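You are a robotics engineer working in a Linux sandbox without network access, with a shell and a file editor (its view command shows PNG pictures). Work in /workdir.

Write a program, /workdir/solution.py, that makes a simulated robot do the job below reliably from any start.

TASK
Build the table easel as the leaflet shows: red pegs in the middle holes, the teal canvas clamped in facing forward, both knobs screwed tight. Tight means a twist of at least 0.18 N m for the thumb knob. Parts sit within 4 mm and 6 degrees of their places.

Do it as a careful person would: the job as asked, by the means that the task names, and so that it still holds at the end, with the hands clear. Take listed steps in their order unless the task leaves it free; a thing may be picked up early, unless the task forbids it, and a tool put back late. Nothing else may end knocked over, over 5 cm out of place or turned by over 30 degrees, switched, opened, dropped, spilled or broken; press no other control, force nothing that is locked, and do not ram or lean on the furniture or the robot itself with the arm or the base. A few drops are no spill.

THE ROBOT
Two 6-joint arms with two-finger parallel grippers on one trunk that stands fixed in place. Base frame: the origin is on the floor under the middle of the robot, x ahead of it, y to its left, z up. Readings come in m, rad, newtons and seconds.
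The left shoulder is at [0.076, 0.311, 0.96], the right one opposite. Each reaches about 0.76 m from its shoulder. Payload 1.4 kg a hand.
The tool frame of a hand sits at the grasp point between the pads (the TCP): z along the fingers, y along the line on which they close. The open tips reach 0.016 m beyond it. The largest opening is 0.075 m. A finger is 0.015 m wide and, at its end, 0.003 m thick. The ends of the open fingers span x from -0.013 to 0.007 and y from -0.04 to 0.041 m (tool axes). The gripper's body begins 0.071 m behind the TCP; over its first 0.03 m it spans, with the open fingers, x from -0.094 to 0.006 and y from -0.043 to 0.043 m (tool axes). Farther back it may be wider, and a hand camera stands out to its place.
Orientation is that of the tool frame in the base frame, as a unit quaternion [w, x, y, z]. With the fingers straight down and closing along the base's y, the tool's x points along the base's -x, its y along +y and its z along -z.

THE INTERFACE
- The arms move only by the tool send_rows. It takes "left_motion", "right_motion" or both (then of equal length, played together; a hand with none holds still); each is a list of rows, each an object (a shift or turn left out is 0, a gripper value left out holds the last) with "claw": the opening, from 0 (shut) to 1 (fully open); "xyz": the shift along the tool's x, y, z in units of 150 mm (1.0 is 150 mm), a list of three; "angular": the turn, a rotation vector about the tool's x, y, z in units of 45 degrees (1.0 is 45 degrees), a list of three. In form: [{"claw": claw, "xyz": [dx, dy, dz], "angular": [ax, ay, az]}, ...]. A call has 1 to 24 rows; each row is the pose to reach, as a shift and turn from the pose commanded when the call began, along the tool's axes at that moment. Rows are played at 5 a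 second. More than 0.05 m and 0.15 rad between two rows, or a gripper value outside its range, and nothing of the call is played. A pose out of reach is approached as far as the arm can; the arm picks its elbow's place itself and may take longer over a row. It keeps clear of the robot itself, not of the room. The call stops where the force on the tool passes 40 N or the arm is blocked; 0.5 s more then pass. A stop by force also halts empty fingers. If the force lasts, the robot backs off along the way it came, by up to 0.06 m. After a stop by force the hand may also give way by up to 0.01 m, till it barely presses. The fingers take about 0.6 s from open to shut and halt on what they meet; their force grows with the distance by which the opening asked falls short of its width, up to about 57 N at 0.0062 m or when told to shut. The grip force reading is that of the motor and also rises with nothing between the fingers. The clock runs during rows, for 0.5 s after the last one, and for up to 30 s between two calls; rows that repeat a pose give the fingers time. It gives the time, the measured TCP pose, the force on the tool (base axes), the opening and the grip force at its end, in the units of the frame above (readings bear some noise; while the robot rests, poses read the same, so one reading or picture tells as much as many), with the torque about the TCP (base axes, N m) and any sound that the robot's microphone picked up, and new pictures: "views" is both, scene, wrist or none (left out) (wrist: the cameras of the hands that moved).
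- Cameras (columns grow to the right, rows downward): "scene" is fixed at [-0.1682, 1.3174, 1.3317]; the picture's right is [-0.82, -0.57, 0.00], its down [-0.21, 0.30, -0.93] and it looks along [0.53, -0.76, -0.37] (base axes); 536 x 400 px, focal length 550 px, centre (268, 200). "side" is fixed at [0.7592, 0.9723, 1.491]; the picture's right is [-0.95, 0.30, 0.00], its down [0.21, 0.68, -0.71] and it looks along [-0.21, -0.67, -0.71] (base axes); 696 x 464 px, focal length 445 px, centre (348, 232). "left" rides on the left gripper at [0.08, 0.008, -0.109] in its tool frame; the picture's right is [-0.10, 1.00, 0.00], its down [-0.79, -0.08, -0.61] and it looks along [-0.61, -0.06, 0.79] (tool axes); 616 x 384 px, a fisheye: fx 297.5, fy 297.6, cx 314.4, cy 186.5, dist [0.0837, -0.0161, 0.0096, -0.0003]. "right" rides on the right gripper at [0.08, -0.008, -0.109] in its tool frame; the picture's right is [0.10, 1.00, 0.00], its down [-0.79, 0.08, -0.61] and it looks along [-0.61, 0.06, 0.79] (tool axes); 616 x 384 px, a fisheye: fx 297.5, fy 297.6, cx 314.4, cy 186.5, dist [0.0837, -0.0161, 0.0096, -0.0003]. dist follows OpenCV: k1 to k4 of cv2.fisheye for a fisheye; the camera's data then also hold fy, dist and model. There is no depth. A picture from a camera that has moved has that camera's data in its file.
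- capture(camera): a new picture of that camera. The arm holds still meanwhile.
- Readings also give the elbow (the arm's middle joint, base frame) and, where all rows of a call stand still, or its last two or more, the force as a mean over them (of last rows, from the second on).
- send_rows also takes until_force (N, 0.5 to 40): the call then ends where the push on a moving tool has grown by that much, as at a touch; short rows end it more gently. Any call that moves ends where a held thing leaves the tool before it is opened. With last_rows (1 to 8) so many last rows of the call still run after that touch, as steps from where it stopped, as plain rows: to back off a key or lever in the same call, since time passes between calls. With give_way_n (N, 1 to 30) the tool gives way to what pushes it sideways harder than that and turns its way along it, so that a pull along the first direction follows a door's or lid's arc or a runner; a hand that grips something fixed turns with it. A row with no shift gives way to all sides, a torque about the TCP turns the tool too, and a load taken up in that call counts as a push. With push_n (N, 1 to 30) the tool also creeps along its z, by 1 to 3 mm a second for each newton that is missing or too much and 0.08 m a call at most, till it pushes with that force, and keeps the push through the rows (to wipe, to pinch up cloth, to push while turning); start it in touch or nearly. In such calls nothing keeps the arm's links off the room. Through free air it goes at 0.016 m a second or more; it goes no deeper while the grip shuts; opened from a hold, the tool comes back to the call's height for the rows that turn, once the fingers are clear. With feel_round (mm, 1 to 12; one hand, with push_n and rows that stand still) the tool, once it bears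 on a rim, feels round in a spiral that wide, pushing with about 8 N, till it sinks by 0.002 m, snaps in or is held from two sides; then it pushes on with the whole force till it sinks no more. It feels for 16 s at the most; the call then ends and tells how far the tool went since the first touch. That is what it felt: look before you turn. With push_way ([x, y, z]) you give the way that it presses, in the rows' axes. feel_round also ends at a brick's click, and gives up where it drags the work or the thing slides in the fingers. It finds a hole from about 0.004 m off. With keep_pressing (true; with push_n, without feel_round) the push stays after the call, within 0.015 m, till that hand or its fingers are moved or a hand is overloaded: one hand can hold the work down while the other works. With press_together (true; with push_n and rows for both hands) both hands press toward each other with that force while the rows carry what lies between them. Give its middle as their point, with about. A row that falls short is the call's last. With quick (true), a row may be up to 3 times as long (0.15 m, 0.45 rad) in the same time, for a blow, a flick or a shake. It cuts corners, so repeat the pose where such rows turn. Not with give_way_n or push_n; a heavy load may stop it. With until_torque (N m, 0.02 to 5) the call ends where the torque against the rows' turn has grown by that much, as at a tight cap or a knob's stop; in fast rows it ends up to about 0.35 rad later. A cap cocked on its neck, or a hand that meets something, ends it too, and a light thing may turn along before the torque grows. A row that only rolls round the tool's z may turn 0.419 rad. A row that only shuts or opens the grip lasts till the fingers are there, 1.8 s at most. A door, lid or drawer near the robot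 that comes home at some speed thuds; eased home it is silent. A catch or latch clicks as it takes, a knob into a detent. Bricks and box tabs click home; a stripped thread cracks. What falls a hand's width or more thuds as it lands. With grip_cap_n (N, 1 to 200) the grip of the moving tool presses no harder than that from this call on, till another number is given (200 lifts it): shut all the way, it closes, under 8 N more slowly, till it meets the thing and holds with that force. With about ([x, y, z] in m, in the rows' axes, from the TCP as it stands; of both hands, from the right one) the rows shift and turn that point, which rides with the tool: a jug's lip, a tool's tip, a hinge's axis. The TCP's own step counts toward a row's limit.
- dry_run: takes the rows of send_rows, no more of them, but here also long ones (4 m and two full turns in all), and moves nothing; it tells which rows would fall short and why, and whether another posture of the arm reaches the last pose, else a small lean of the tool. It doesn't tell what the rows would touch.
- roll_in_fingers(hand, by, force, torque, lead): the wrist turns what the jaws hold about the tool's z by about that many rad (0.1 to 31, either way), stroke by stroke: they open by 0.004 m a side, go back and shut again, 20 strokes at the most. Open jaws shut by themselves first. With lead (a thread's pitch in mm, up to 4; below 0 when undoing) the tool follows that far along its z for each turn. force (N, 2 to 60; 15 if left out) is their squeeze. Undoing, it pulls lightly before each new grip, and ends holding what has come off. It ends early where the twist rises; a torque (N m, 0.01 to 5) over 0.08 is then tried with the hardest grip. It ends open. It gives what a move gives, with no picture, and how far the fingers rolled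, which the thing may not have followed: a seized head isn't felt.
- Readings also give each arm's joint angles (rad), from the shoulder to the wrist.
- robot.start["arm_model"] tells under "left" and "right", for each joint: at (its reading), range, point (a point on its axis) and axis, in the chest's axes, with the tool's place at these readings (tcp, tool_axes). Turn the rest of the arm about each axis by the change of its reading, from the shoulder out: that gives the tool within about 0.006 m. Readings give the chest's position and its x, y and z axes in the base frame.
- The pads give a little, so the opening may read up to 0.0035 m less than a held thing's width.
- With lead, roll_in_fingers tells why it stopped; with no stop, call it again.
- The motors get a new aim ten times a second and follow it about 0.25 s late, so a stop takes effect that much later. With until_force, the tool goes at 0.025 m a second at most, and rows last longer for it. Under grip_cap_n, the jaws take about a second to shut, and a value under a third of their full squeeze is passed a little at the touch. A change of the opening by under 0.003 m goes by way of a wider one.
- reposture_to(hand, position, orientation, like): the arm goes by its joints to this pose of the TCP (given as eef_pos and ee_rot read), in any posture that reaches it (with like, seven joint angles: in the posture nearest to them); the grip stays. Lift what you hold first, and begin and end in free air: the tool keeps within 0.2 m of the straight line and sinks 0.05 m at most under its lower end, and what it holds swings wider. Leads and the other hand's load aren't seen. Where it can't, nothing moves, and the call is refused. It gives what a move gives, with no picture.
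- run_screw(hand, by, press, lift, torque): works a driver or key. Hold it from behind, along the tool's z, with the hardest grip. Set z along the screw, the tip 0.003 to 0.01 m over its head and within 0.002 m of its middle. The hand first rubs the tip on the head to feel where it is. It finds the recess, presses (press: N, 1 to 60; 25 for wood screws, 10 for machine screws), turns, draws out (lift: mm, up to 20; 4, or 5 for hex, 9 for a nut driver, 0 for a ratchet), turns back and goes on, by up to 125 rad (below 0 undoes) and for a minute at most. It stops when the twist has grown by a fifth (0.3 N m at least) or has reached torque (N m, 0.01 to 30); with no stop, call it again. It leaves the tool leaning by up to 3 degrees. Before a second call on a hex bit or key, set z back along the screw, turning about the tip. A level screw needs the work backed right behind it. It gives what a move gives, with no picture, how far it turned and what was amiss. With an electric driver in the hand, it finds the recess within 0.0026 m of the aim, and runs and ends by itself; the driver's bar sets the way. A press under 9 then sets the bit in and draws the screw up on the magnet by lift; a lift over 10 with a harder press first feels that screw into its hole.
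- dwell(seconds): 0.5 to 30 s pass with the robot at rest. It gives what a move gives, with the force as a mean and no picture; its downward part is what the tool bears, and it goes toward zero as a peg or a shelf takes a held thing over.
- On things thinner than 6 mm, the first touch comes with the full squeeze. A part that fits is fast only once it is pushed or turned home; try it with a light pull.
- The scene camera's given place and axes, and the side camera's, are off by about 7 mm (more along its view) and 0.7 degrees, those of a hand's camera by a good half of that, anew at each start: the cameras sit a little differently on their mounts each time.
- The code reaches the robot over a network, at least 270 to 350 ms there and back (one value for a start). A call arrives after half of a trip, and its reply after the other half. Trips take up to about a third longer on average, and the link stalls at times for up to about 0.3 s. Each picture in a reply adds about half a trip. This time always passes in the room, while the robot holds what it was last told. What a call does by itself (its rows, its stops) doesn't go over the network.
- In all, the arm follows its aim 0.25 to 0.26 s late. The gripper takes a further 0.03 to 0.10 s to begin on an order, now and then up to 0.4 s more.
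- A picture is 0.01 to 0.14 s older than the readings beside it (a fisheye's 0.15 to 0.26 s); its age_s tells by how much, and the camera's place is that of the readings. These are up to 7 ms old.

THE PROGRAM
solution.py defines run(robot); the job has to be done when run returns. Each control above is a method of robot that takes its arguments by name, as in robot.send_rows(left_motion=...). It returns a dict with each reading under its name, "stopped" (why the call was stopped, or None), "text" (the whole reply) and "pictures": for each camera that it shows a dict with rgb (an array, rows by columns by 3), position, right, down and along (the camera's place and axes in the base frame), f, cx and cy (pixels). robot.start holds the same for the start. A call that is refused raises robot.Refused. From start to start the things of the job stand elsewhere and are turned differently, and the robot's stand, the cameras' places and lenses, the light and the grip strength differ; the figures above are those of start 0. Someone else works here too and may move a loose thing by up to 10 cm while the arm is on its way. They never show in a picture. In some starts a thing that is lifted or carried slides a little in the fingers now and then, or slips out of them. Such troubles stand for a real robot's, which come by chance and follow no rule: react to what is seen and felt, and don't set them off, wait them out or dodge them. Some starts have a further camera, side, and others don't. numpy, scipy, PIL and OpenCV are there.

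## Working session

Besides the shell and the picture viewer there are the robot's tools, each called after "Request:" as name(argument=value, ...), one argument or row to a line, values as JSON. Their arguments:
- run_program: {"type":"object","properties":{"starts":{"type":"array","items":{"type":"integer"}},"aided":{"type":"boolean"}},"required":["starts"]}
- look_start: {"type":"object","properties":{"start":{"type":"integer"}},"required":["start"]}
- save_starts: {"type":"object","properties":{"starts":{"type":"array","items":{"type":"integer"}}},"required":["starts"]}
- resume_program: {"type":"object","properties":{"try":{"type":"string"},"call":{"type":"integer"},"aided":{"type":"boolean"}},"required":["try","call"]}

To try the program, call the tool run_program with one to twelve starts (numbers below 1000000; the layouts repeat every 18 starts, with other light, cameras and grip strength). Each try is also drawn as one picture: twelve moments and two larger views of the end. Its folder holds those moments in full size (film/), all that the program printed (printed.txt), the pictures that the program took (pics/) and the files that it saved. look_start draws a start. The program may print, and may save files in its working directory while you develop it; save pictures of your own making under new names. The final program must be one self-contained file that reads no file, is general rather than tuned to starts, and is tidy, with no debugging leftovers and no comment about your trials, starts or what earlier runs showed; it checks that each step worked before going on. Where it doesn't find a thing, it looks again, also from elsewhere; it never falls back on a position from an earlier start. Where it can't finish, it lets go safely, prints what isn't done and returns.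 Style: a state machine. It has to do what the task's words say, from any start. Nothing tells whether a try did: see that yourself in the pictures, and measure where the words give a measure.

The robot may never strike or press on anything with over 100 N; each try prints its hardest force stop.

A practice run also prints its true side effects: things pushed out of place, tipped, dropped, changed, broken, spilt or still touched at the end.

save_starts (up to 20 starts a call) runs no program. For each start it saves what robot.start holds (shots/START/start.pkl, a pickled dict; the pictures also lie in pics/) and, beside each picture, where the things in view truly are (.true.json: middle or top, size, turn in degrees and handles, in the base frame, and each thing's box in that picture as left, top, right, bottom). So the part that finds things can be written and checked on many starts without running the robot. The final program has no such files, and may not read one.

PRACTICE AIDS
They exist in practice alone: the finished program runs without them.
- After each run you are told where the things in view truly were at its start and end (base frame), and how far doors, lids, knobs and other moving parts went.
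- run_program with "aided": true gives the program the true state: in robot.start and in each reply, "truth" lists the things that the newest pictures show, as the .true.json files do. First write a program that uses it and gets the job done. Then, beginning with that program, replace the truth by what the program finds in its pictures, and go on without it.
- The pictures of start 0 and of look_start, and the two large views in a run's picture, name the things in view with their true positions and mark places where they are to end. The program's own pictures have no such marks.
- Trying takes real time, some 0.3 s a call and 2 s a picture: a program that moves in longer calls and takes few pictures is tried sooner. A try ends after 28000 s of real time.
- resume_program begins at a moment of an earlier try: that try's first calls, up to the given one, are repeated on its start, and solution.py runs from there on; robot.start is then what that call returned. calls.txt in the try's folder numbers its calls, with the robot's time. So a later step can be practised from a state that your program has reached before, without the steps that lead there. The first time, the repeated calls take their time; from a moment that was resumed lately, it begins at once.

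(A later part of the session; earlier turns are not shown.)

View /workdir/tmp/a.png

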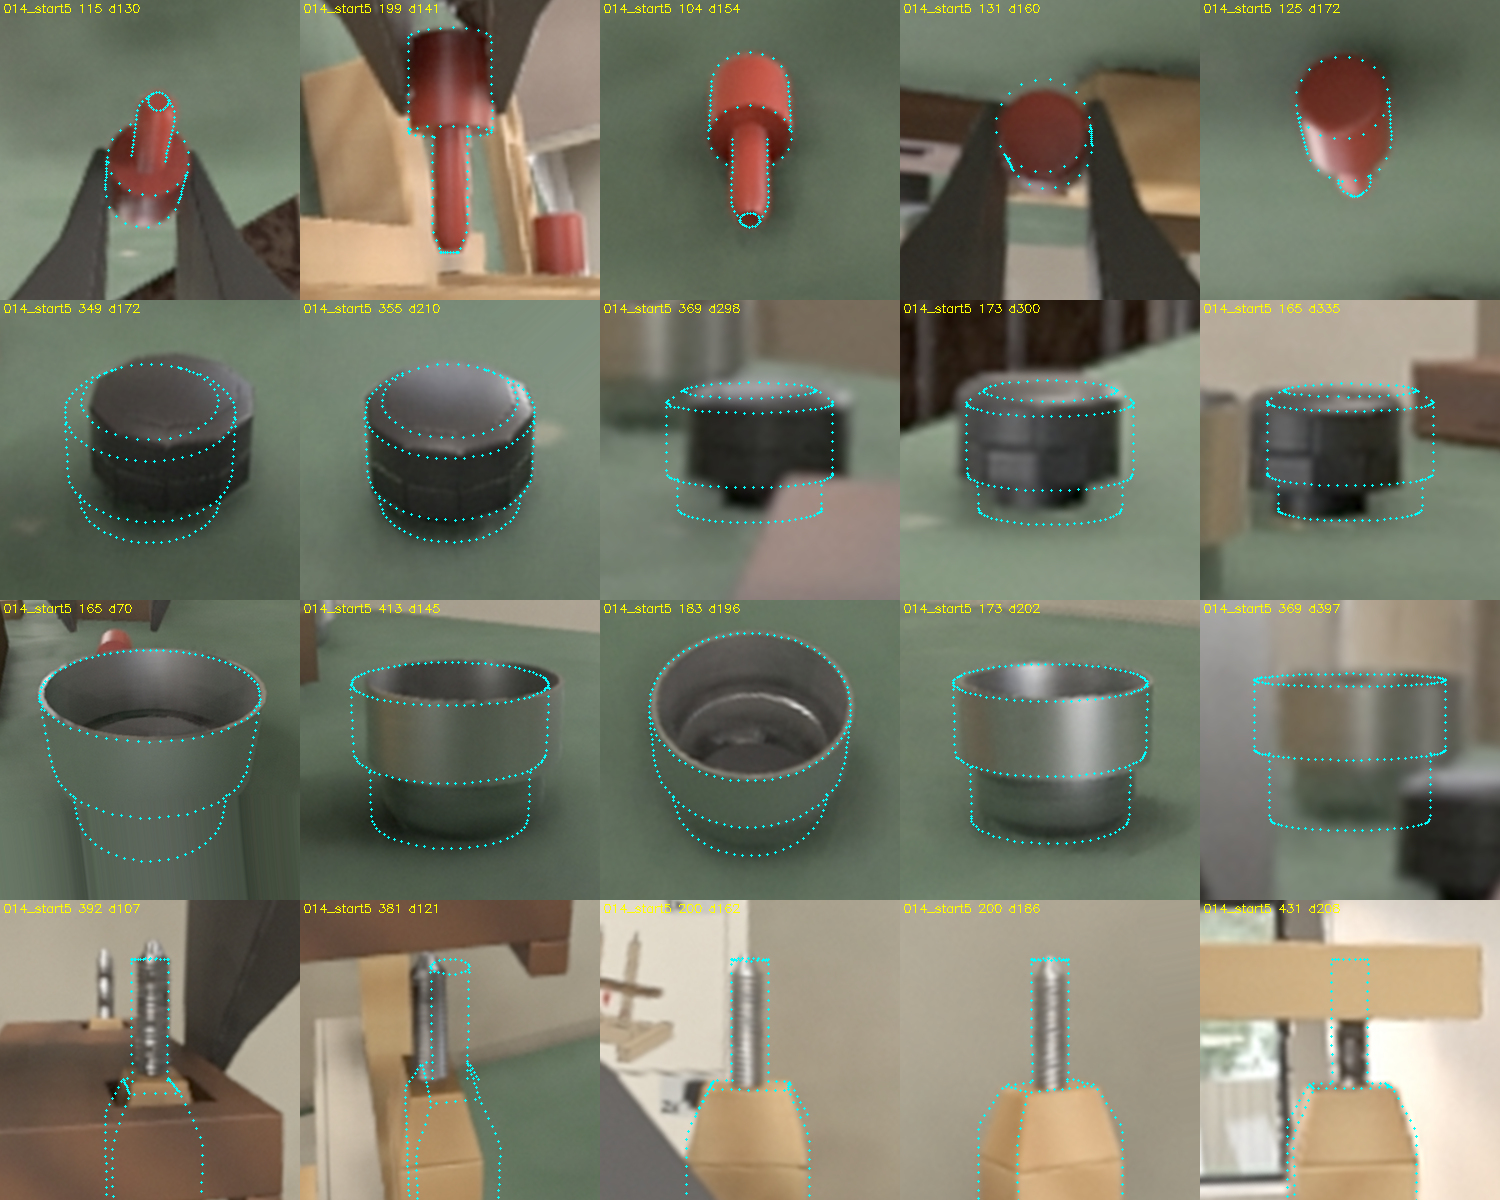

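```bash
cd /workdir; ls; wc -l src/*.py exp/*.py; cat b.sh; cat src/a_geom.py src/b_shapes.py
```

```text
b.sh
build.py
bundle.py
cad.py
cadp.py
dev.py
exp
kin0.py
lg.py
pics
runs
shots
solution.py
src
start0
t.py
t1.py
t10.py
t11.py
t12.py
t13.py
t14.py
t2.py
t3.py
t4.py
t5.py
t6.py
t7.py
t8.py
t9.py
tmp
truth.py
view.py
   161 src/a_geom.py
   153 src/b_shapes.py
   107 src/c_parts.py
   215 src/d_vision.py
   266 src/e_belief.py
   298 src/f_motion.py
    76 src/g_survey.py
   282 src/h_plans.py
   135 src/i_stand.py
   164 src/j_hands.py
   118 src/k_fitting.py
    74 exp/base.py
    49 exp/common.py
    49 exp/dev.py
    70 exp/e1.py
    11 exp/e10.py
    11 exp/e11.py
    19 exp/e2.py
    16 exp/e3.py
    15 exp/e4.py
    31 exp/e5.py
    55 exp/e6.py
    21 exp/e7.py
     7 exp/e8.py
     3 exp/e9.py
    21 exp/logger.py
  2427 total
#!/bin/bash
cd /workdir; python3 build.py src/*.py exp/logger.py exp/dev.py exp/base.py exp/$1.py
import functools
import itertools

import cv2
import numpy as np
from scipy import ndimage, sparse
from scipy.sparse.csgraph import dijkstra
from scipy.spatial import ConvexHull
from scipy.spatial.transform import Rotation

# ---------------------------------------------------------------- rigid motions

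EX, EY, EZ = np.eye(3)
rad = np.radians


def vec(*values):
    return np.array(values, float)


def unit(v):
    return np.asarray(v, float) / (np.linalg.norm(v) + 1e-12)


def norm(v):
    return float(np.linalg.norm(v))


def wrap(angle):
    return (angle + np.pi) % (2 * np.pi) - np.pi


def rotation(vector):
    return cv2.Rodrigues(np.array(vector, float))[0]


def rotvec(R):
    return Rotation.from_matrix(R[:3, :3]).as_rotvec()


def pose(R=None, p=None):
    T = np.eye(4)
    if R is not None:
        T[:3, :3] = R
    if p is not None:
        T[:3, 3] = p
    return T


def shift(x, y, z):
    return pose(p=(x, y, z))


def turn(axis, angle):
    return pose(rotation(unit(axis) * angle))


def inv(T):
    return pose(T[:3, :3].T, -T[:3, :3].T @ T[:3, 3])


def apply(T, points):
    return np.asarray(points, float) @ T[:3, :3].T + T[:3, 3]


def moved(T, offset):
    """The pose T, shifted along the base's axes."""
    return pose(T[:3, :3], T[:3, 3] + offset)


def flat(x, y, z, yaw):
    return shift(x, y, z) @ turn(EZ, yaw)


def yaw_of(T):
    return float(np.arctan2(T[1, 0], T[0, 0]))


def frame(p, z, y):
    """A pose at p with the given z axis and its y axis as near to y as can be."""
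    z = unit(z)
    x = unit(np.cross(y, z))
    return pose(np.column_stack([x, np.cross(z, x), z]), p)


def apart(A, B):
    """Distance and angle between two poses."""
    return norm(A[:3, 3] - B[:3, 3]), norm(rotvec(A[:3, :3].T @ B[:3, :3]))


def blend(A, B, s):
    R = A[:3, :3] @ rotation(rotvec(A[:3, :3].T @ B[:3, :3]) * s)
    return pose(R, A[:3, 3] + s * (B[:3, 3] - A[:3, 3]))


# ---------------------------------------------------------------- the arms' kinematics

HANDS = ("left", "right")
SIDE = {"left": 1.0, "right": -1.0}
SHOULDER_Z, UPPER_ARM, FOREARM, WRIST_LINK = 0.96, 0.264, (0.245, 0.06), 0.074
WRIST_IN_TOOL = vec(-0.044, 0.0, -0.1663)
JOINT_LOW = vec(-2.58, -1.535, 0.30, -1.535, -1.535, -2.059)
JOINT_HIGH = vec(2.58, 2.059, 3.054, 1.535, 1.535, 2.059)
TOOL_DOWN = np.diag([-1.0, 1.0, -1.0])


def arm_base(hand):
    return vec(0.06, 0.3 * SIDE[hand], SHOULDER_Z)


def axis_turns(axis, angles):
    """Rotation matrices about the x, y or z axis (0, 1, 2) for an array of angles."""
    R = np.zeros(np.shape(angles) + (3, 3))
    i, j = (axis + 1) % 3, (axis + 2) % 3
    R[..., axis, axis] = 1
    R[..., i, i] = R[..., j, j] = np.cos(angles)
    R[..., j, i], R[..., i, j] = np.sin(angles), -np.sin(angles)
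    return R


def forward(hand, q, links=False):
    """The tool's pose at these joint angles (one set or many); with links, also the joints'
    places and axes."""
    steps = ((0, 0, 0), (0.02, 0, 0), (0, 0, UPPER_ARM), (FOREARM[0], 0, FOREARM[1]),
             (0, 0, -WRIST_LINK), (0, 0, 0))
    angles = q - vec(0, 0, np.pi / 2, np.pi / 2, 0, 0)
    R, p, places, ways = axis_turns(2, 0 * angles[..., 0]), arm_base(hand), [], []
    for k, (axis, step) in enumerate(zip((2, 1, 1, 1, 0, 2), steps)):
        p = p + R @ step
        places.append(p)
        ways.append(R[..., axis])
        R = R @ axis_turns(axis, angles[..., k])
    T = np.zeros(R.shape[:-2] + (4, 4))
    T[..., :3, :3] = R @ TOOL_DOWN
    T[..., :3, 3], T[..., 3, 3] = p - T[..., :3, :3] @ WRIST_IN_TOOL, 1
    return (T, np.stack(places, -2), np.stack(ways, -2)) if links else T


def inverse(hand, T):
    """Joint angles for a tool pose (one or many), and how far the elbow is from stretched
    (below 0: out of reach)."""
    x, y, z = np.moveaxis(T[..., :3, :3] @ WRIST_IN_TOOL + T[..., :3, 3] - arm_base(hand), -1, 0)
    q0 = np.arctan2(y, x)
    M = axis_turns(2, -q0) @ T[..., :3, :3] @ TOOL_DOWN
    pitch = np.arctan2(M[..., 0, 2], M[..., 2, 2])
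    q4 = -np.arcsin(np.clip(M[..., 1, 2], -1, 1))
    q5 = np.arctan2(M[..., 1, 0], M[..., 1, 1])
    r = np.hypot(x, y) - 0.02 + WRIST_LINK * np.sin(pitch)
    h = z + WRIST_LINK * np.cos(pitch)
    fore, kink = np.hypot(*FOREARM), np.arctan2(FOREARM[1], FOREARM[0])
    cos_bend = (r * r + h * h - UPPER_ARM ** 2 - fore ** 2) / (2 * UPPER_ARM * fore)
    bend = np.arccos(np.clip(cos_bend, -1, 1))
    q1 = np.arctan2(r, h) - np.arctan2(fore * np.sin(bend), UPPER_ARM + fore * np.cos(bend))
    q2 = bend + kink
    q = np.stack([q0, q1, q2, wrap(pitch - q1 - q2 + np.pi), q4, q5], -1)
    return q, bend - np.maximum(cos_bend - 1, 0)


def joint_room(q):
    """How far the joints keep from their limits."""
    return np.minimum(q - JOINT_LOW, JOINT_HIGH - q).min(-1)
from a_geom import *

# ---------------------------------------------------------------- shapes: convex solids and their edges

EDGE_STEP = 0.0015


class Solid:
    """A convex solid given by its corners."""

    def __init__(self, corners):
        self.corners = np.array(corners, float)
        hull = ConvexHull(self.corners)
        _, first, face = np.unique(np.round(hull.equations, 5) + 0.0, axis=0,
                                   return_index=True, return_inverse=True)
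        self.planes, face = hull.equations[first], face.ravel()
        self.middle = self.corners.mean(0)
        self.radius = np.linalg.norm(self.corners - self.middle, axis=1).max()
        self.edges = []
        for i, (simplex, neighbours) in enumerate(zip(hull.simplices, hull.neighbors)):
            for k, j in enumerate(neighbours):
                if j > i and face[i] != face[j]:
                    a, b = self.corners[np.delete(simplex, k)]
                    self.edges.append((a, b, self.planes[face[i], :3], self.planes[face[j], :3]))

    def depth(self, points):
        """About how far the points lie outside (below 0: inside)."""
        return (points @ self.planes[:, :3].T + self.planes[:, 3]).max(-1)

    def hides(self, eye, points, grown):
        """Which points this solid, grown by so much, hides from the eye."""
        rays = points - eye
        length = np.linalg.norm(rays, axis=1)
        toward = self.middle - eye
        along = np.clip(rays @ toward / length, 0, length)
        near = np.flatnonzero(toward @ toward - 2 * along * (rays @ toward / length) + along ** 2
                              < (self.radius + 2 * abs(grown)) ** 2)
        hidden = np.zeros(len(points), bool)
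        if len(near):
            start = self.planes[:, :3] @ eye + self.planes[:, 3] - grown
            slope = rays[near] @ self.planes[:, :3].T
            slope[np.abs(slope) < 1e-12] = 1e-12
            t = -start / slope
            enter = np.where(slope < 0, t, 0.0).max(1)
            hidden[near] = enter < np.minimum(np.where(slope > 0, t, 1.0).min(1), 1.0)
        return hidden


def box(x0, x1, y0, y1, z0, z1):
    return np.array([(x, y, z) for x in (x0, x1) for y in (y0, y1) for z in (z0, z1)], float)


def slab(width, depth, z0, z1, x=0.0, y=0.0):
    return box(x - width / 2, x + width / 2, y - depth / 2, y + depth / 2, z0, z1)


def circle(radius, z, x=0.0, y=0.0, sides=20):
    a = np.arange(sides) * 2 * np.pi / sides
    radius = radius * 2 / (1 + np.cos(np.pi / sides))
    return np.column_stack([x + radius * np.cos(a), y + radius * np.sin(a), np.full(sides, z)])


def turned(*profile):
    """A solid of revolution about z from (radius, z) pairs."""
    return np.vstack([circle(r, z) for r, z in profile])


def oblong(width, depth, z, x=0.0, y=0.0):
    return np.array([(x + a * width / 2, y + b * depth / 2, z)
                     for a, b in ((-1, -1), (1, -1), (1, 1), (-1, 1))])


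class Shape:
    """Convex solids with edges rounded by the bevel, plus the rims of holes as (outline, normal
    of the face that they lie in).
    """

    def __init__(self, solids, rims=(), crease=rad(25), bevel=0.0):
        self.bevel, self.rims = bevel, rims
        self.solids = [Solid(corners) for corners in solids]
        self.corners = np.vstack([s.corners for s in self.solids])
        self.middle = (self.corners.min(0) + self.corners.max(0)) / 2
        self.radius = np.linalg.norm(self.corners - self.middle, axis=1).max()
        lines = [(a, b, n1, n2, n1 @ n2 < np.cos(crease), False)
                 for s in self.solids for a, b, n1, n2 in s.edges]
        for outline, normal in rims:
            lines += [(a, b, normal, unit(outline.mean(0) - (a + b) / 2), True, True)
                      for a, b in zip(outline, np.roll(outline, -1, 0))]
        rows = []
        for a, b, n1, n2, sharp, rim in lines:
            n = max(1, int(round(norm(b - a) / EDGE_STEP)))
            for s in (np.arange(n) + 0.5) / n:
                rows.append(np.r_[a + s * (b - a), unit(b - a), n1, n2, sharp, rim, norm(b - a) / n])
        rows = np.array(rows)
        self.outer = np.ones(len(rows), bool)
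        for face, other in ((rows[:, 6:9], rows[:, 9:12]), (rows[:, 9:12], rows[:, 6:9])):
            inward = face * (face * other).sum(1, keepdims=True) - other
            inward /= np.linalg.norm(inward, axis=1, keepdims=True) + 1e-9
            self.outer &= self.depth(rows[:, 0:3] + 2e-5 * face + 3e-4 * inward) > 0
        self.outer |= rows[:, 13] > 0
        rows = rows[self.outer]
        self.points, self.tangents = rows[:, 0:3], rows[:, 3:6]
        self.normals = rows[:, 6:9], rows[:, 9:12]
        self.sharp, self.rim, self.spacing = rows[:, 12] > 0, rows[:, 13] > 0, rows[:, 14]
        self.lots = np.arange(len(rows)) * 0.6180339887 % 1.0
        self.probes = np.vstack([self.corners, self.points[~self.rim][::3]])
        self.half = self.corners.max(0) - self.middle

    def depth(self, points):
        return np.min([s.depth(points) for s in self.solids], axis=0)

    def gap(self, points, most):
        """How far the points lie outside the shape, up to most."""
        gaps = np.full(points.shape[:-1], most)
        near = (np.abs(points - self.middle) < self.half + most).all(-1)
        if near.any():
            gaps[near] = np.minimum(self.depth(points[near]), most)
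        return gaps

    def hides(self, eye, points, grown=0.0):
        hidden = np.zeros(len(points), bool)
        for solid in self.solids:
            hidden |= solid.hides(eye, points, grown)
        return hidden

    def edges_seen_from(self, eye):
        """The edge samples that face the eye: their numbers, where they appear, the way out of
        the solid there, and whether they lie on its contour."""
        first, second = self.normals
        a, b = (((eye - self.points) * n).sum(1, keepdims=True) for n in self.normals)
        contour = ((a > 0) != (b > 0))[:, 0] & ~self.rim
        k = np.flatnonzero(contour | self.sharp & (a > 0)[:, 0])
        first, second, a, b = first[k], second[k], a[k], b[k]
        outward = np.where(((a > 0) != (b > 0)), first * np.abs(b) + second * np.abs(a), first + second)
        outward /= np.linalg.norm(outward, axis=1, keepdims=True)
        corner = (first + second) / np.maximum(1 + (first * second).sum(1, keepdims=True), 0.5)
        points = self.points[k] + self.bevel * (outward - corner) * ~self.rim[k, None]
        return k, points, np.where(self.rim[k, None], second, outward), contour[k]


def shape_gap(moving, poses, still, T, most):
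    """The gap, up to most, between a shape at each of many poses and another shape at T."""
    gaps = np.full(len(poses), most)
    poses = inv(T) @ poses
    R, p = poses[:, :3, :3], poses[:, :3, 3]
    offset = R @ moving.middle + p - still.middle
    near = (np.abs(offset) < still.half + np.abs(R) @ moving.half + most).all(1)
    near &= (np.abs(offset[:, None] @ R)[:, 0] < moving.half + still.half @ np.abs(R) + most).all(1)
    if near.any():
        R, p = R[near], p[near, None]
        gaps[near] = np.minimum(still.gap(moving.probes @ R.transpose(0, 2, 1) + p, most).min(1),
                                moving.gap((still.probes - p) @ R, most).min(1))
    return gaps
```

```bash
cd /workdir; cat src/c_parts.py src/d_vision.py
```

```text
from b_shapes import *

# ---------------------------------------------------------------- the parts, in metres

TABLE_Z = 0.74
LEAN = rad(12)
POST_X = 0.05
POST_LENGTH, STUD_END, MIDDLE_HOLE = 0.246, 0.267, 0.070
MORTISE_DEPTH = 0.034
CUP_X = 0.106

# The top of the foot's cross bar, with z along the uprights and y to the back.
BAR = shift(0, -0.0132, 0.0548) @ turn(EX, -LEAN)
ON_SIDE = turn(EX, np.pi / 2)
BOTH = (-1, 1)

SHAPES = {
    "foot": Shape(
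        [slab(0.028, 0.205, 0, 0.034, x=s * 0.099) for s in BOTH]
        + [slab(0.174, 0.030, 0.007, 0.027, y=0.0776), apply(BAR, slab(0.170, 0.038, -0.044, 0))],
        [(apply(BAR, oblong(0.0204, 0.0144, 0, s * POST_X)), BAR[:3, 2]) for s in BOTH]),
    "upright": Shape(
        [slab(0.020, 0.014, 0, 0.239),
         np.vstack([oblong(0.020, 0.014, 0.239), oblong(0.013, 0.008, POST_LENGTH)]),
         turned((0.003, POST_LENGTH), (0.003, STUD_END))],
        [(apply(shift(0, 0, MIDDLE_HOLE + k * 0.02) @ ON_SIDE, circle(0.0033, s * 0.007, sides=12)),
          -s * EY) for s in BOTH for k in (-1, 0, 1)]),
    "peg": Shape([turned((0.007, 0), (0.007, 0.016)),
                  turned((0.0015, -0.02), (0.0029, -0.016), (0.0029, 0))]),
    "ledge": Shape(
        [slab(0.262, 0.058, 0, 0.014), slab(0.152, 0.005, 0.014, 0.020, y=-0.020)],
        [(oblong(0.0213, 0.015, 0.014, s * POST_X, 0.014), EZ) for s in BOTH]
        + [(circle(0.0165, 0.014, s * CUP_X, -0.001, 32), EZ) for s in BOTH]),
    "canvas": Shape([slab(0.152, 0.016, 0, 0.102)]),
    "clamp": Shape(
        [slab(0.140, 0.048, 0.004, 0.017), slab(0.140, 0.005, 0, 0.004, y=-0.0215)],
        [(oblong(0.021, 0.015, 0.017, s * POST_X, 0.009), EZ) for s in BOTH]),
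    "rail": Shape([slab(0.140, 0.022, 0, 0.012)],
                  [(circle(0.0036, 0.012, s * POST_X, 0, 12), EZ) for s in BOTH]),
    "knob": Shape([turned((0.012, 0), (0.012, 0.006)),
                   turned((0.0138, 0.006), (0.0138, 0.018), (0.011, 0.020))]),
    "cup": Shape([turned((0.016, 0), (0.016, 0.014)), turned((0.019, 0.014), (0.019, 0.028))]),
    "peg block": Shape([slab(0.084, 0.032, 0, 0.026)]),
    "canvas block": Shape([slab(0.176, 0.060, 0, 0.026)]),
    "leaflet": Shape([[(s * 0.21, y, z) for s in BOTH
                       for y, z in ((-0.0965, 0), (0.045, 0.265), (0.048, 0.263), (-0.093, 0))]]),
}

# How each part lies on the table, and the turns about its z axis that leave it the same.
LYING = {kind: np.eye(4) for kind in SHAPES}
LYING.update(upright=shift(0, 0, 0.007) @ ON_SIDE, peg=shift(0, 0, 0.007) @ ON_SIDE)
SYMMETRY = {"upright": 2, "rail": 2, "peg": 24, "knob": 24, "cup": 24}
SPINS = {kind: np.array([turn(EZ, 2 * np.pi * k / SYMMETRY.get(kind, 1))
                         for k in range(SYMMETRY.get(kind, 1))]) for kind in SHAPES}
ROUND = ("peg", "knob", "cup")


class Place:
    """Where a part belongs, in the foot's frame. It goes in along its own -z, and first meets
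    the easel at the distance entry from there."""

    def __init__(self, kind, x, y, z, entry, turned_by=np.eye(4)):
        self.kind, self.entry = kind, entry
        self.local = BAR @ shift(x, y, z - MORTISE_DEPTH) @ turned_by
        self.body = None


def leaflet_steps():
    """The places in the leaflet's order, step by step."""
    shelf = MIDDLE_HOLE + 0.021
    return [[Place("upright", s * POST_X, 0, 0, MORTISE_DEPTH) for s in BOTH],
            [Place("peg", s * POST_X, -0.007, MIDDLE_HOLE, 0.020, ON_SIDE) for s in BOTH],
            [Place("ledge", 0, -0.014, shelf - 0.014, STUD_END - shelf + 0.014)],
            [Place("canvas", 0, -0.016, shelf, 0.006)],
            [Place("clamp", 0, -0.009, shelf + 0.098, STUD_END - shelf - 0.098)],
            [Place("rail", 0, 0, POST_LENGTH, STUD_END - POST_LENGTH)],
            [Place("knob", s * POST_X, 0, POST_LENGTH + 0.012, STUD_END - POST_LENGTH - 0.012)
             for s in BOTH],
            [Place("cup", s * CUP_X, -0.015, shelf - 0.014, 0.014) for s in BOTH]]


# A finger by its cross-sections: level along the tool's z, thickness, back edge.
FINGER_LEVELS = ((0.0154, 0.0024, -0.0067), (-0.0117, 0.0073, -0.0266),
                 (-0.0494, 0.023, -0.075), (-0.062, 0.0231, -0.090))
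FINGER_FRONT, FULL_OPENING = 0.006, 0.0749


def finger_shape(side):
    a, b, c, d = (np.array([(FINGER_FRONT, 0, z), (FINGER_FRONT, side * thick, z), (back, 0, z),
                            (back, side * 0.002, z)]) for z, thick, back in FINGER_LEVELS)
    return Shape([np.vstack([a, b]), np.vstack([b, c, d])], crease=np.pi)


FINGERS = {side: finger_shape(side) for side in BOTH}
PALM = Shape([box(-0.094, 0.007, -0.048, 0.048, -0.105, -0.063),
              turned((0.033, -0.20), (0.033, -0.105))[::2] + vec(-0.044, 0, 0)])
CAMERA = Shape([np.vstack([box(0.073, 0.087, -0.024, 0.024, -0.128, -0.091),
                           box(0.062, 0.098, -0.024, 0.024, -0.116, -0.103)]),
                box(0.0, 0.07, -0.014, 0.014, -0.122, -0.102)])
TRUNK = Shape([box(-0.12, 0.13, -0.40, 0.40, 0.80, 0.94)])


@functools.cache
def jaws(opening):
    """Both fingers as one shape, at an opening in whole millimetres."""
    return Shape([solid.corners + s * opening / 2000 * EY
                  for s in BOTH for solid in FINGERS[s].solids], crease=np.pi)
from c_parts import *

# ---------------------------------------------------------------- pictures

# Colours as log(red / green), log(blue / green) and log(brightness), all against the table's:
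# the middle and the spread of each.
COLOURS = {
    "table": ((0.0, 0.0, 0.0), (0.045, 0.05, 0.7)),
    "wood": ((0.42, -0.17, 0.4), (0.09, 0.09, 0.7)),
    "brown": ((0.43, -0.07, -0.35), (0.07, 0.08, 0.45)),
    "maroon": ((0.51, -0.01, -0.2), (0.09, 0.09, 0.6)),
    "red": ((1.1, 0.05, -0.2), (0.25, 0.15, 0.7)),
    "black": ((0.19, 0.18, -0.75), (0.08, 0.09, 0.5)),
    "steel": ((0.17, 0.15, -0.1), (0.08, 0.09, 1.0)),
    "teal": ((-0.55, 0.12, -0.1), (0.25, 0.12, 0.6)),
    "white": ((0.24, 0.15, 0.7), (0.08, 0.09, 0.35)),
}
USUAL_TABLE_COLOUR = vec(-0.2, -0.2, 5.5)


class Lens:
    """How a hand's fisheye camera maps the room onto its pixels."""

    def __init__(self, picture):
        self.focal = vec(picture["f"], picture.get("fy", picture["f"]))
        self.centre, self.bend = vec(picture["cx"], picture["cy"]), np.array(picture["dist"], float)
        self.size = vec(*np.shape(picture["rgb"])[1::-1])

    def project(self, points):
        """Pixels of points that are given in the camera's frame."""
        off_axis = np.hypot(points[..., 0], points[..., 1]) + 1e-12
        t = np.minimum(np.arctan2(off_axis, points[..., 2]), 1.6)
        k, t2 = self.bend, t * t
        scale = t * (1 + t2 * (k[0] + t2 * (k[1] + t2 * (k[2] + t2 * k[3])))) / off_axis
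        return self.centre + self.focal * points[..., :2] * scale[..., None]

    def inside(self, pixels, border=3):
        return ((pixels > border) & (pixels < self.size - 1 - border)).all(-1)


class View(Lens):
    """A picture of a hand's camera, with what the robot read when it was taken."""

    def __init__(self, hand, picture, mount, table_colour):
        super().__init__(picture)
        self.hand = hand
        self.q = inverse(hand, camera_pose(picture) @ inv(mount))[0]
        self.image = cv2.GaussianBlur(np.array(picture["rgb"], np.float32), (0, 0), 0.6)
        red, green, blue = np.moveaxis(cv2.GaussianBlur(self.image, (0, 0), 0.5) + 4, 2, 0)
        tints = np.log(np.dstack([red / green, blue / green, red + green + blue]))
        table = (np.abs(tints[..., :2] - table_colour[:2]).max(2) < 0.13) & (tints[..., 0] < -0.05)
        self.table_colour = np.median(tints[table], 0) if table.mean() > 0.03 else table_colour
        self.tints = tints - np.float32(self.table_colour)
        self.likenesses = {}

    def likeness(self, colours):
        """For each pixel, from 0 to 1, how well it fits one of these colours."""
        if colours not in self.likenesses:
            away = np.min([(((self.tints - np.float32(COLOURS[c][0])) / np.float32(COLOURS[c][1]))
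                            ** 2).sum(2) for c in colours], axis=0)
            self.likenesses[colours] = np.minimum(2 * np.exp(-0.5 * away), 1)
        return self.likenesses[colours]

    def edge_peaks(self, pixels, normals, reach, colours, inner, outer):
        """Along each normal, the likeliest edges within reach: their offsets and their scores.
        inner and outer tell whether the side before it has these colours and the side beyond
        it others."""
        steps = np.arange(-reach - 3, reach + 3.01, 0.5)
        line = pixels[:, None] + steps[:, None] * normals[:, None]
        across = normals[:, None, ::-1] * vec(-1, 1)
        before, middle, after = (sample(self.image, line + k * across, cv2.INTER_CUBIC)
                                 for k in (-1.2, 0, 1.2))
        profile = (before + middle + after) / 3
        slope = np.linalg.norm(profile[:, 6:-4] - profile[:, 4:-6], axis=2)
        askew = np.linalg.norm(after - before, axis=2)[:, 5:-5] / 2.4
        strength = (slope - askew) / (profile[:, 5:-5].mean(2) + 30)
        like = sample(self.likeness(colours), line)
        score = np.clip((strength - 0.02) / 0.09, 0, 1)
        score *= 1 - inner[:, None] * 0.85 * (1 - np.maximum(like[:, :-10], like[:, 2:-8]))
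        score *= 1 - outer[:, None] * 0.7 * np.minimum(like[:, 10:], like[:, 8:-2])
        a, b, c = slope[:, :-2], slope[:, 1:-1], slope[:, 2:]
        score = np.where((b >= a) & (b > c) & self.inside(line[:, 6:-6], 1), score[:, 1:-1], 0)
        offset = steps[6:-6] + np.clip(0.25 * (a - c) / np.minimum(a - 2 * b + c, -1e-9), -0.5, 0.5)
        best = np.argsort(-score, axis=1)[:, :2 + int(reach / 6)]
        return np.take_along_axis(offset, best, 1), np.take_along_axis(score, best, 1)


def sample(image, pixels, how=cv2.INTER_LINEAR):
    return cv2.remap(image, pixels.astype(np.float32), None, how, borderMode=cv2.BORDER_REPLICATE)


def camera_pose(picture):
    u, _, vt = np.linalg.svd(np.column_stack([picture[k] for k in ("right", "down", "along")]))
    return pose(u @ vt, picture["position"])


def hidden(eye, points, placed, grown):
    """Which points lie behind one of the placed shapes, given as (shape, pose)."""
    result = np.zeros(len(points), bool)
    rays = points - eye
    lengths = (rays ** 2).sum(1)
    for shape, T in placed:
        toward = apply(T, shape.middle) - eye
        nearest = np.clip(rays @ toward / lengths, 0, 1)[:, None] * rays - toward
        near = np.flatnonzero(((nearest ** 2).sum(1) < (shape.radius + grown) ** 2) & ~result)
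        if len(near):
            back = inv(T)
            result[near] = shape.hides(apply(back, eye), apply(back, points[near]), grown)
    return result


# ---------------------------------------------------------------- fitting a shape to a picture's edges

class Outline:
    """The edges of a placed shape that a camera should see, as short search lines."""

    def __init__(self, view, camera, shape, T, pivot, others, alike):
        to_camera, eye = inv(camera) @ T, camera[:3, 3]
        k, points, outward, contour = shape.edges_seen_from(apply(inv(T), eye))
        seen = apply(to_camera, points)
        pixels = view.project(seen)
        run = (view.project(seen + 1e-5 * shape.tangents[k] @ to_camera[:3, :3].T) - pixels) / 1e-5
        length = np.linalg.norm(run, axis=1) * shape.spacing[k]
        spacing = np.clip(length.sum() / 260, 2.0, 7.0)
        use = np.flatnonzero(shape.lots[k] < length / spacing)
        use = use[~shape.hides(apply(inv(T), eye), shape.points[k[use]], -0.0003)]
        self.whole = len(use)
        use = use[view.inside(pixels[use]) & (seen[use, 2] > 0.015)]
        use = use[~hidden(eye, apply(T, points[use]), others, 0.0015)]
        k, seen, self.pixels, run = k[use], seen[use], pixels[use], run[use]
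        points, outward = apply(T, points[use]), outward[use] @ T[:3, :3].T
        normals = run[:, ::-1] * vec(-1, 1) / (np.linalg.norm(run, axis=1, keepdims=True) + 1e-9)
        slope = np.stack([((view.project(seen + 1e-5 * e) - self.pixels) * normals).sum(1)
                          for e in camera[:3, :3]], 1) / 1e-5
        sign = np.where((slope * outward).sum(1) < 0, -1.0, 1.0)[:, None]
        self.normals, slope = normals * sign, slope * sign
        self.jacobian = np.hstack([slope, np.cross(points - pivot, slope)])
        beyond = eye + 6 * (points + 0.002 * outward - eye)
        self.contour, self.rim = contour[use], shape.rim[k]
        self.free = self.contour & ~hidden(eye, beyond, alike + [(shape, T)], 0.0)
        self.weight = np.where(self.free | self.rim, 1.0, 0.4) * np.minimum(spacing / 4, 1)
        self.scale = np.median(np.linalg.norm(slope, axis=1)) if len(use) else 1.0

    def search(self, view, reach, colours):
        inner = np.where(self.contour | self.rim, 1.0, 0.6)
        self.offsets, self.scores = view.edge_peaks(self.pixels, self.normals, reach, colours,
                                                    inner, self.free * 1.0)

    def agreement(self, motions, blur):
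        """For each motion, line and edge found there, how well the moved line meets that edge."""
        misses = (motions @ self.jacobian.T)[..., None] - self.offsets
        return self.scores * np.exp(-0.5 * np.minimum((misses / blur) ** 2, 30))

    def best_motion(self, start, spread, blurs, random):
        """The likeliest small motion of the shape and its precision; the shape is expected at
        the motion start, with this covariance."""
        prior = np.linalg.inv(spread)

        def worth(motions, blur):
            fit = np.log(0.1 + self.agreement(motions, blur).sum(2)) @ self.weight
            return 0.5 * fit - 0.5 * (((motions - start) @ prior) * (motions - start)).sum(1)

        motions = np.zeros((1, 6))
        if blurs[0] > 1.5:
            draws = random.standard_normal((500, 6)) * random.uniform(0.3, 1.5, (500, 1))
            motions = np.vstack([motions, start + draws @ np.linalg.cholesky(spread).T])
            motions = motions[np.argsort(-worth(motions, blurs[0]))[:10]]
        J = self.jacobian
        for blur in blurs:
            share = self.agreement(motions, blur)
            share *= self.weight[:, None] / (0.1 + share.sum(2, keepdims=True)) / blur ** 2
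            precision = (J.T * share.sum(2)[:, None]) @ J
            pull = (share * self.offsets).sum(2) @ J + prior @ start
            motions = np.linalg.solve(precision + prior, pull[..., None])[..., 0]
        best = np.argmax(worth(motions, blurs[-1]))
        return motions[best], precision[best]


GOOD_FIT = 0.62


class Fit:
    """A shape's pose fitted to one picture. motion is how far it went from the expected pose
    (a shift of the pivot and a turn); quality is the share of its outline that was found."""

    def __init__(self, view, camera, shape, T, colours, spread, others, alike, random):
        self.pivot = pivot = apply(T, shape.middle)
        self.motion, self.precision = np.zeros(6), np.zeros((6, 6))
        self.quality = self.evidence = self.lines = self.share = 0.0
        doubt = None
        for _ in range(4):
            step = shift(*(pivot + self.motion[:3])) @ pose(rotation(self.motion[3:])) @ shift(*-pivot)
            outline = Outline(view, camera, shape, step @ T, pivot + self.motion[:3], others, alike)
            if len(outline.pixels) < 8:
                self.quality = self.evidence = self.lines = self.share = 0.0
                return
            J = outline.jacobian
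            if doubt is None:
                doubt = np.percentile(np.sqrt(((J @ spread) * J).sum(1)), 80)
            finest = max(0.7, 0.0002 * outline.scale)
            outline.search(view, int(np.clip(2.5 * doubt + 2.5, 3, 45)), colours)
            blurs = np.geomspace(np.clip(doubt / 2.5, 1.5 * finest, 7), finest, 6)
            motion, self.precision = outline.best_motion(-self.motion, spread, blurs, random)
            self.motion = self.motion + motion
            found = np.minimum(2 * outline.agreement(motion[None], 1.3 * finest)[0].max(1), 1)
            firm = outline.weight * np.where(outline.free | outline.rim, 1.0, 0.4)
            self.quality, self.evidence = found @ firm / firm.sum(), found @ firm
            self.lines, self.share = firm.sum(), len(found) / outline.whole
            doubt = np.percentile(np.abs(J @ motion), 90) / 6
            if doubt < 0.25:
                return

    @property
    def good(self):
        return self.quality > GOOD_FIT and self.evidence > 6
```

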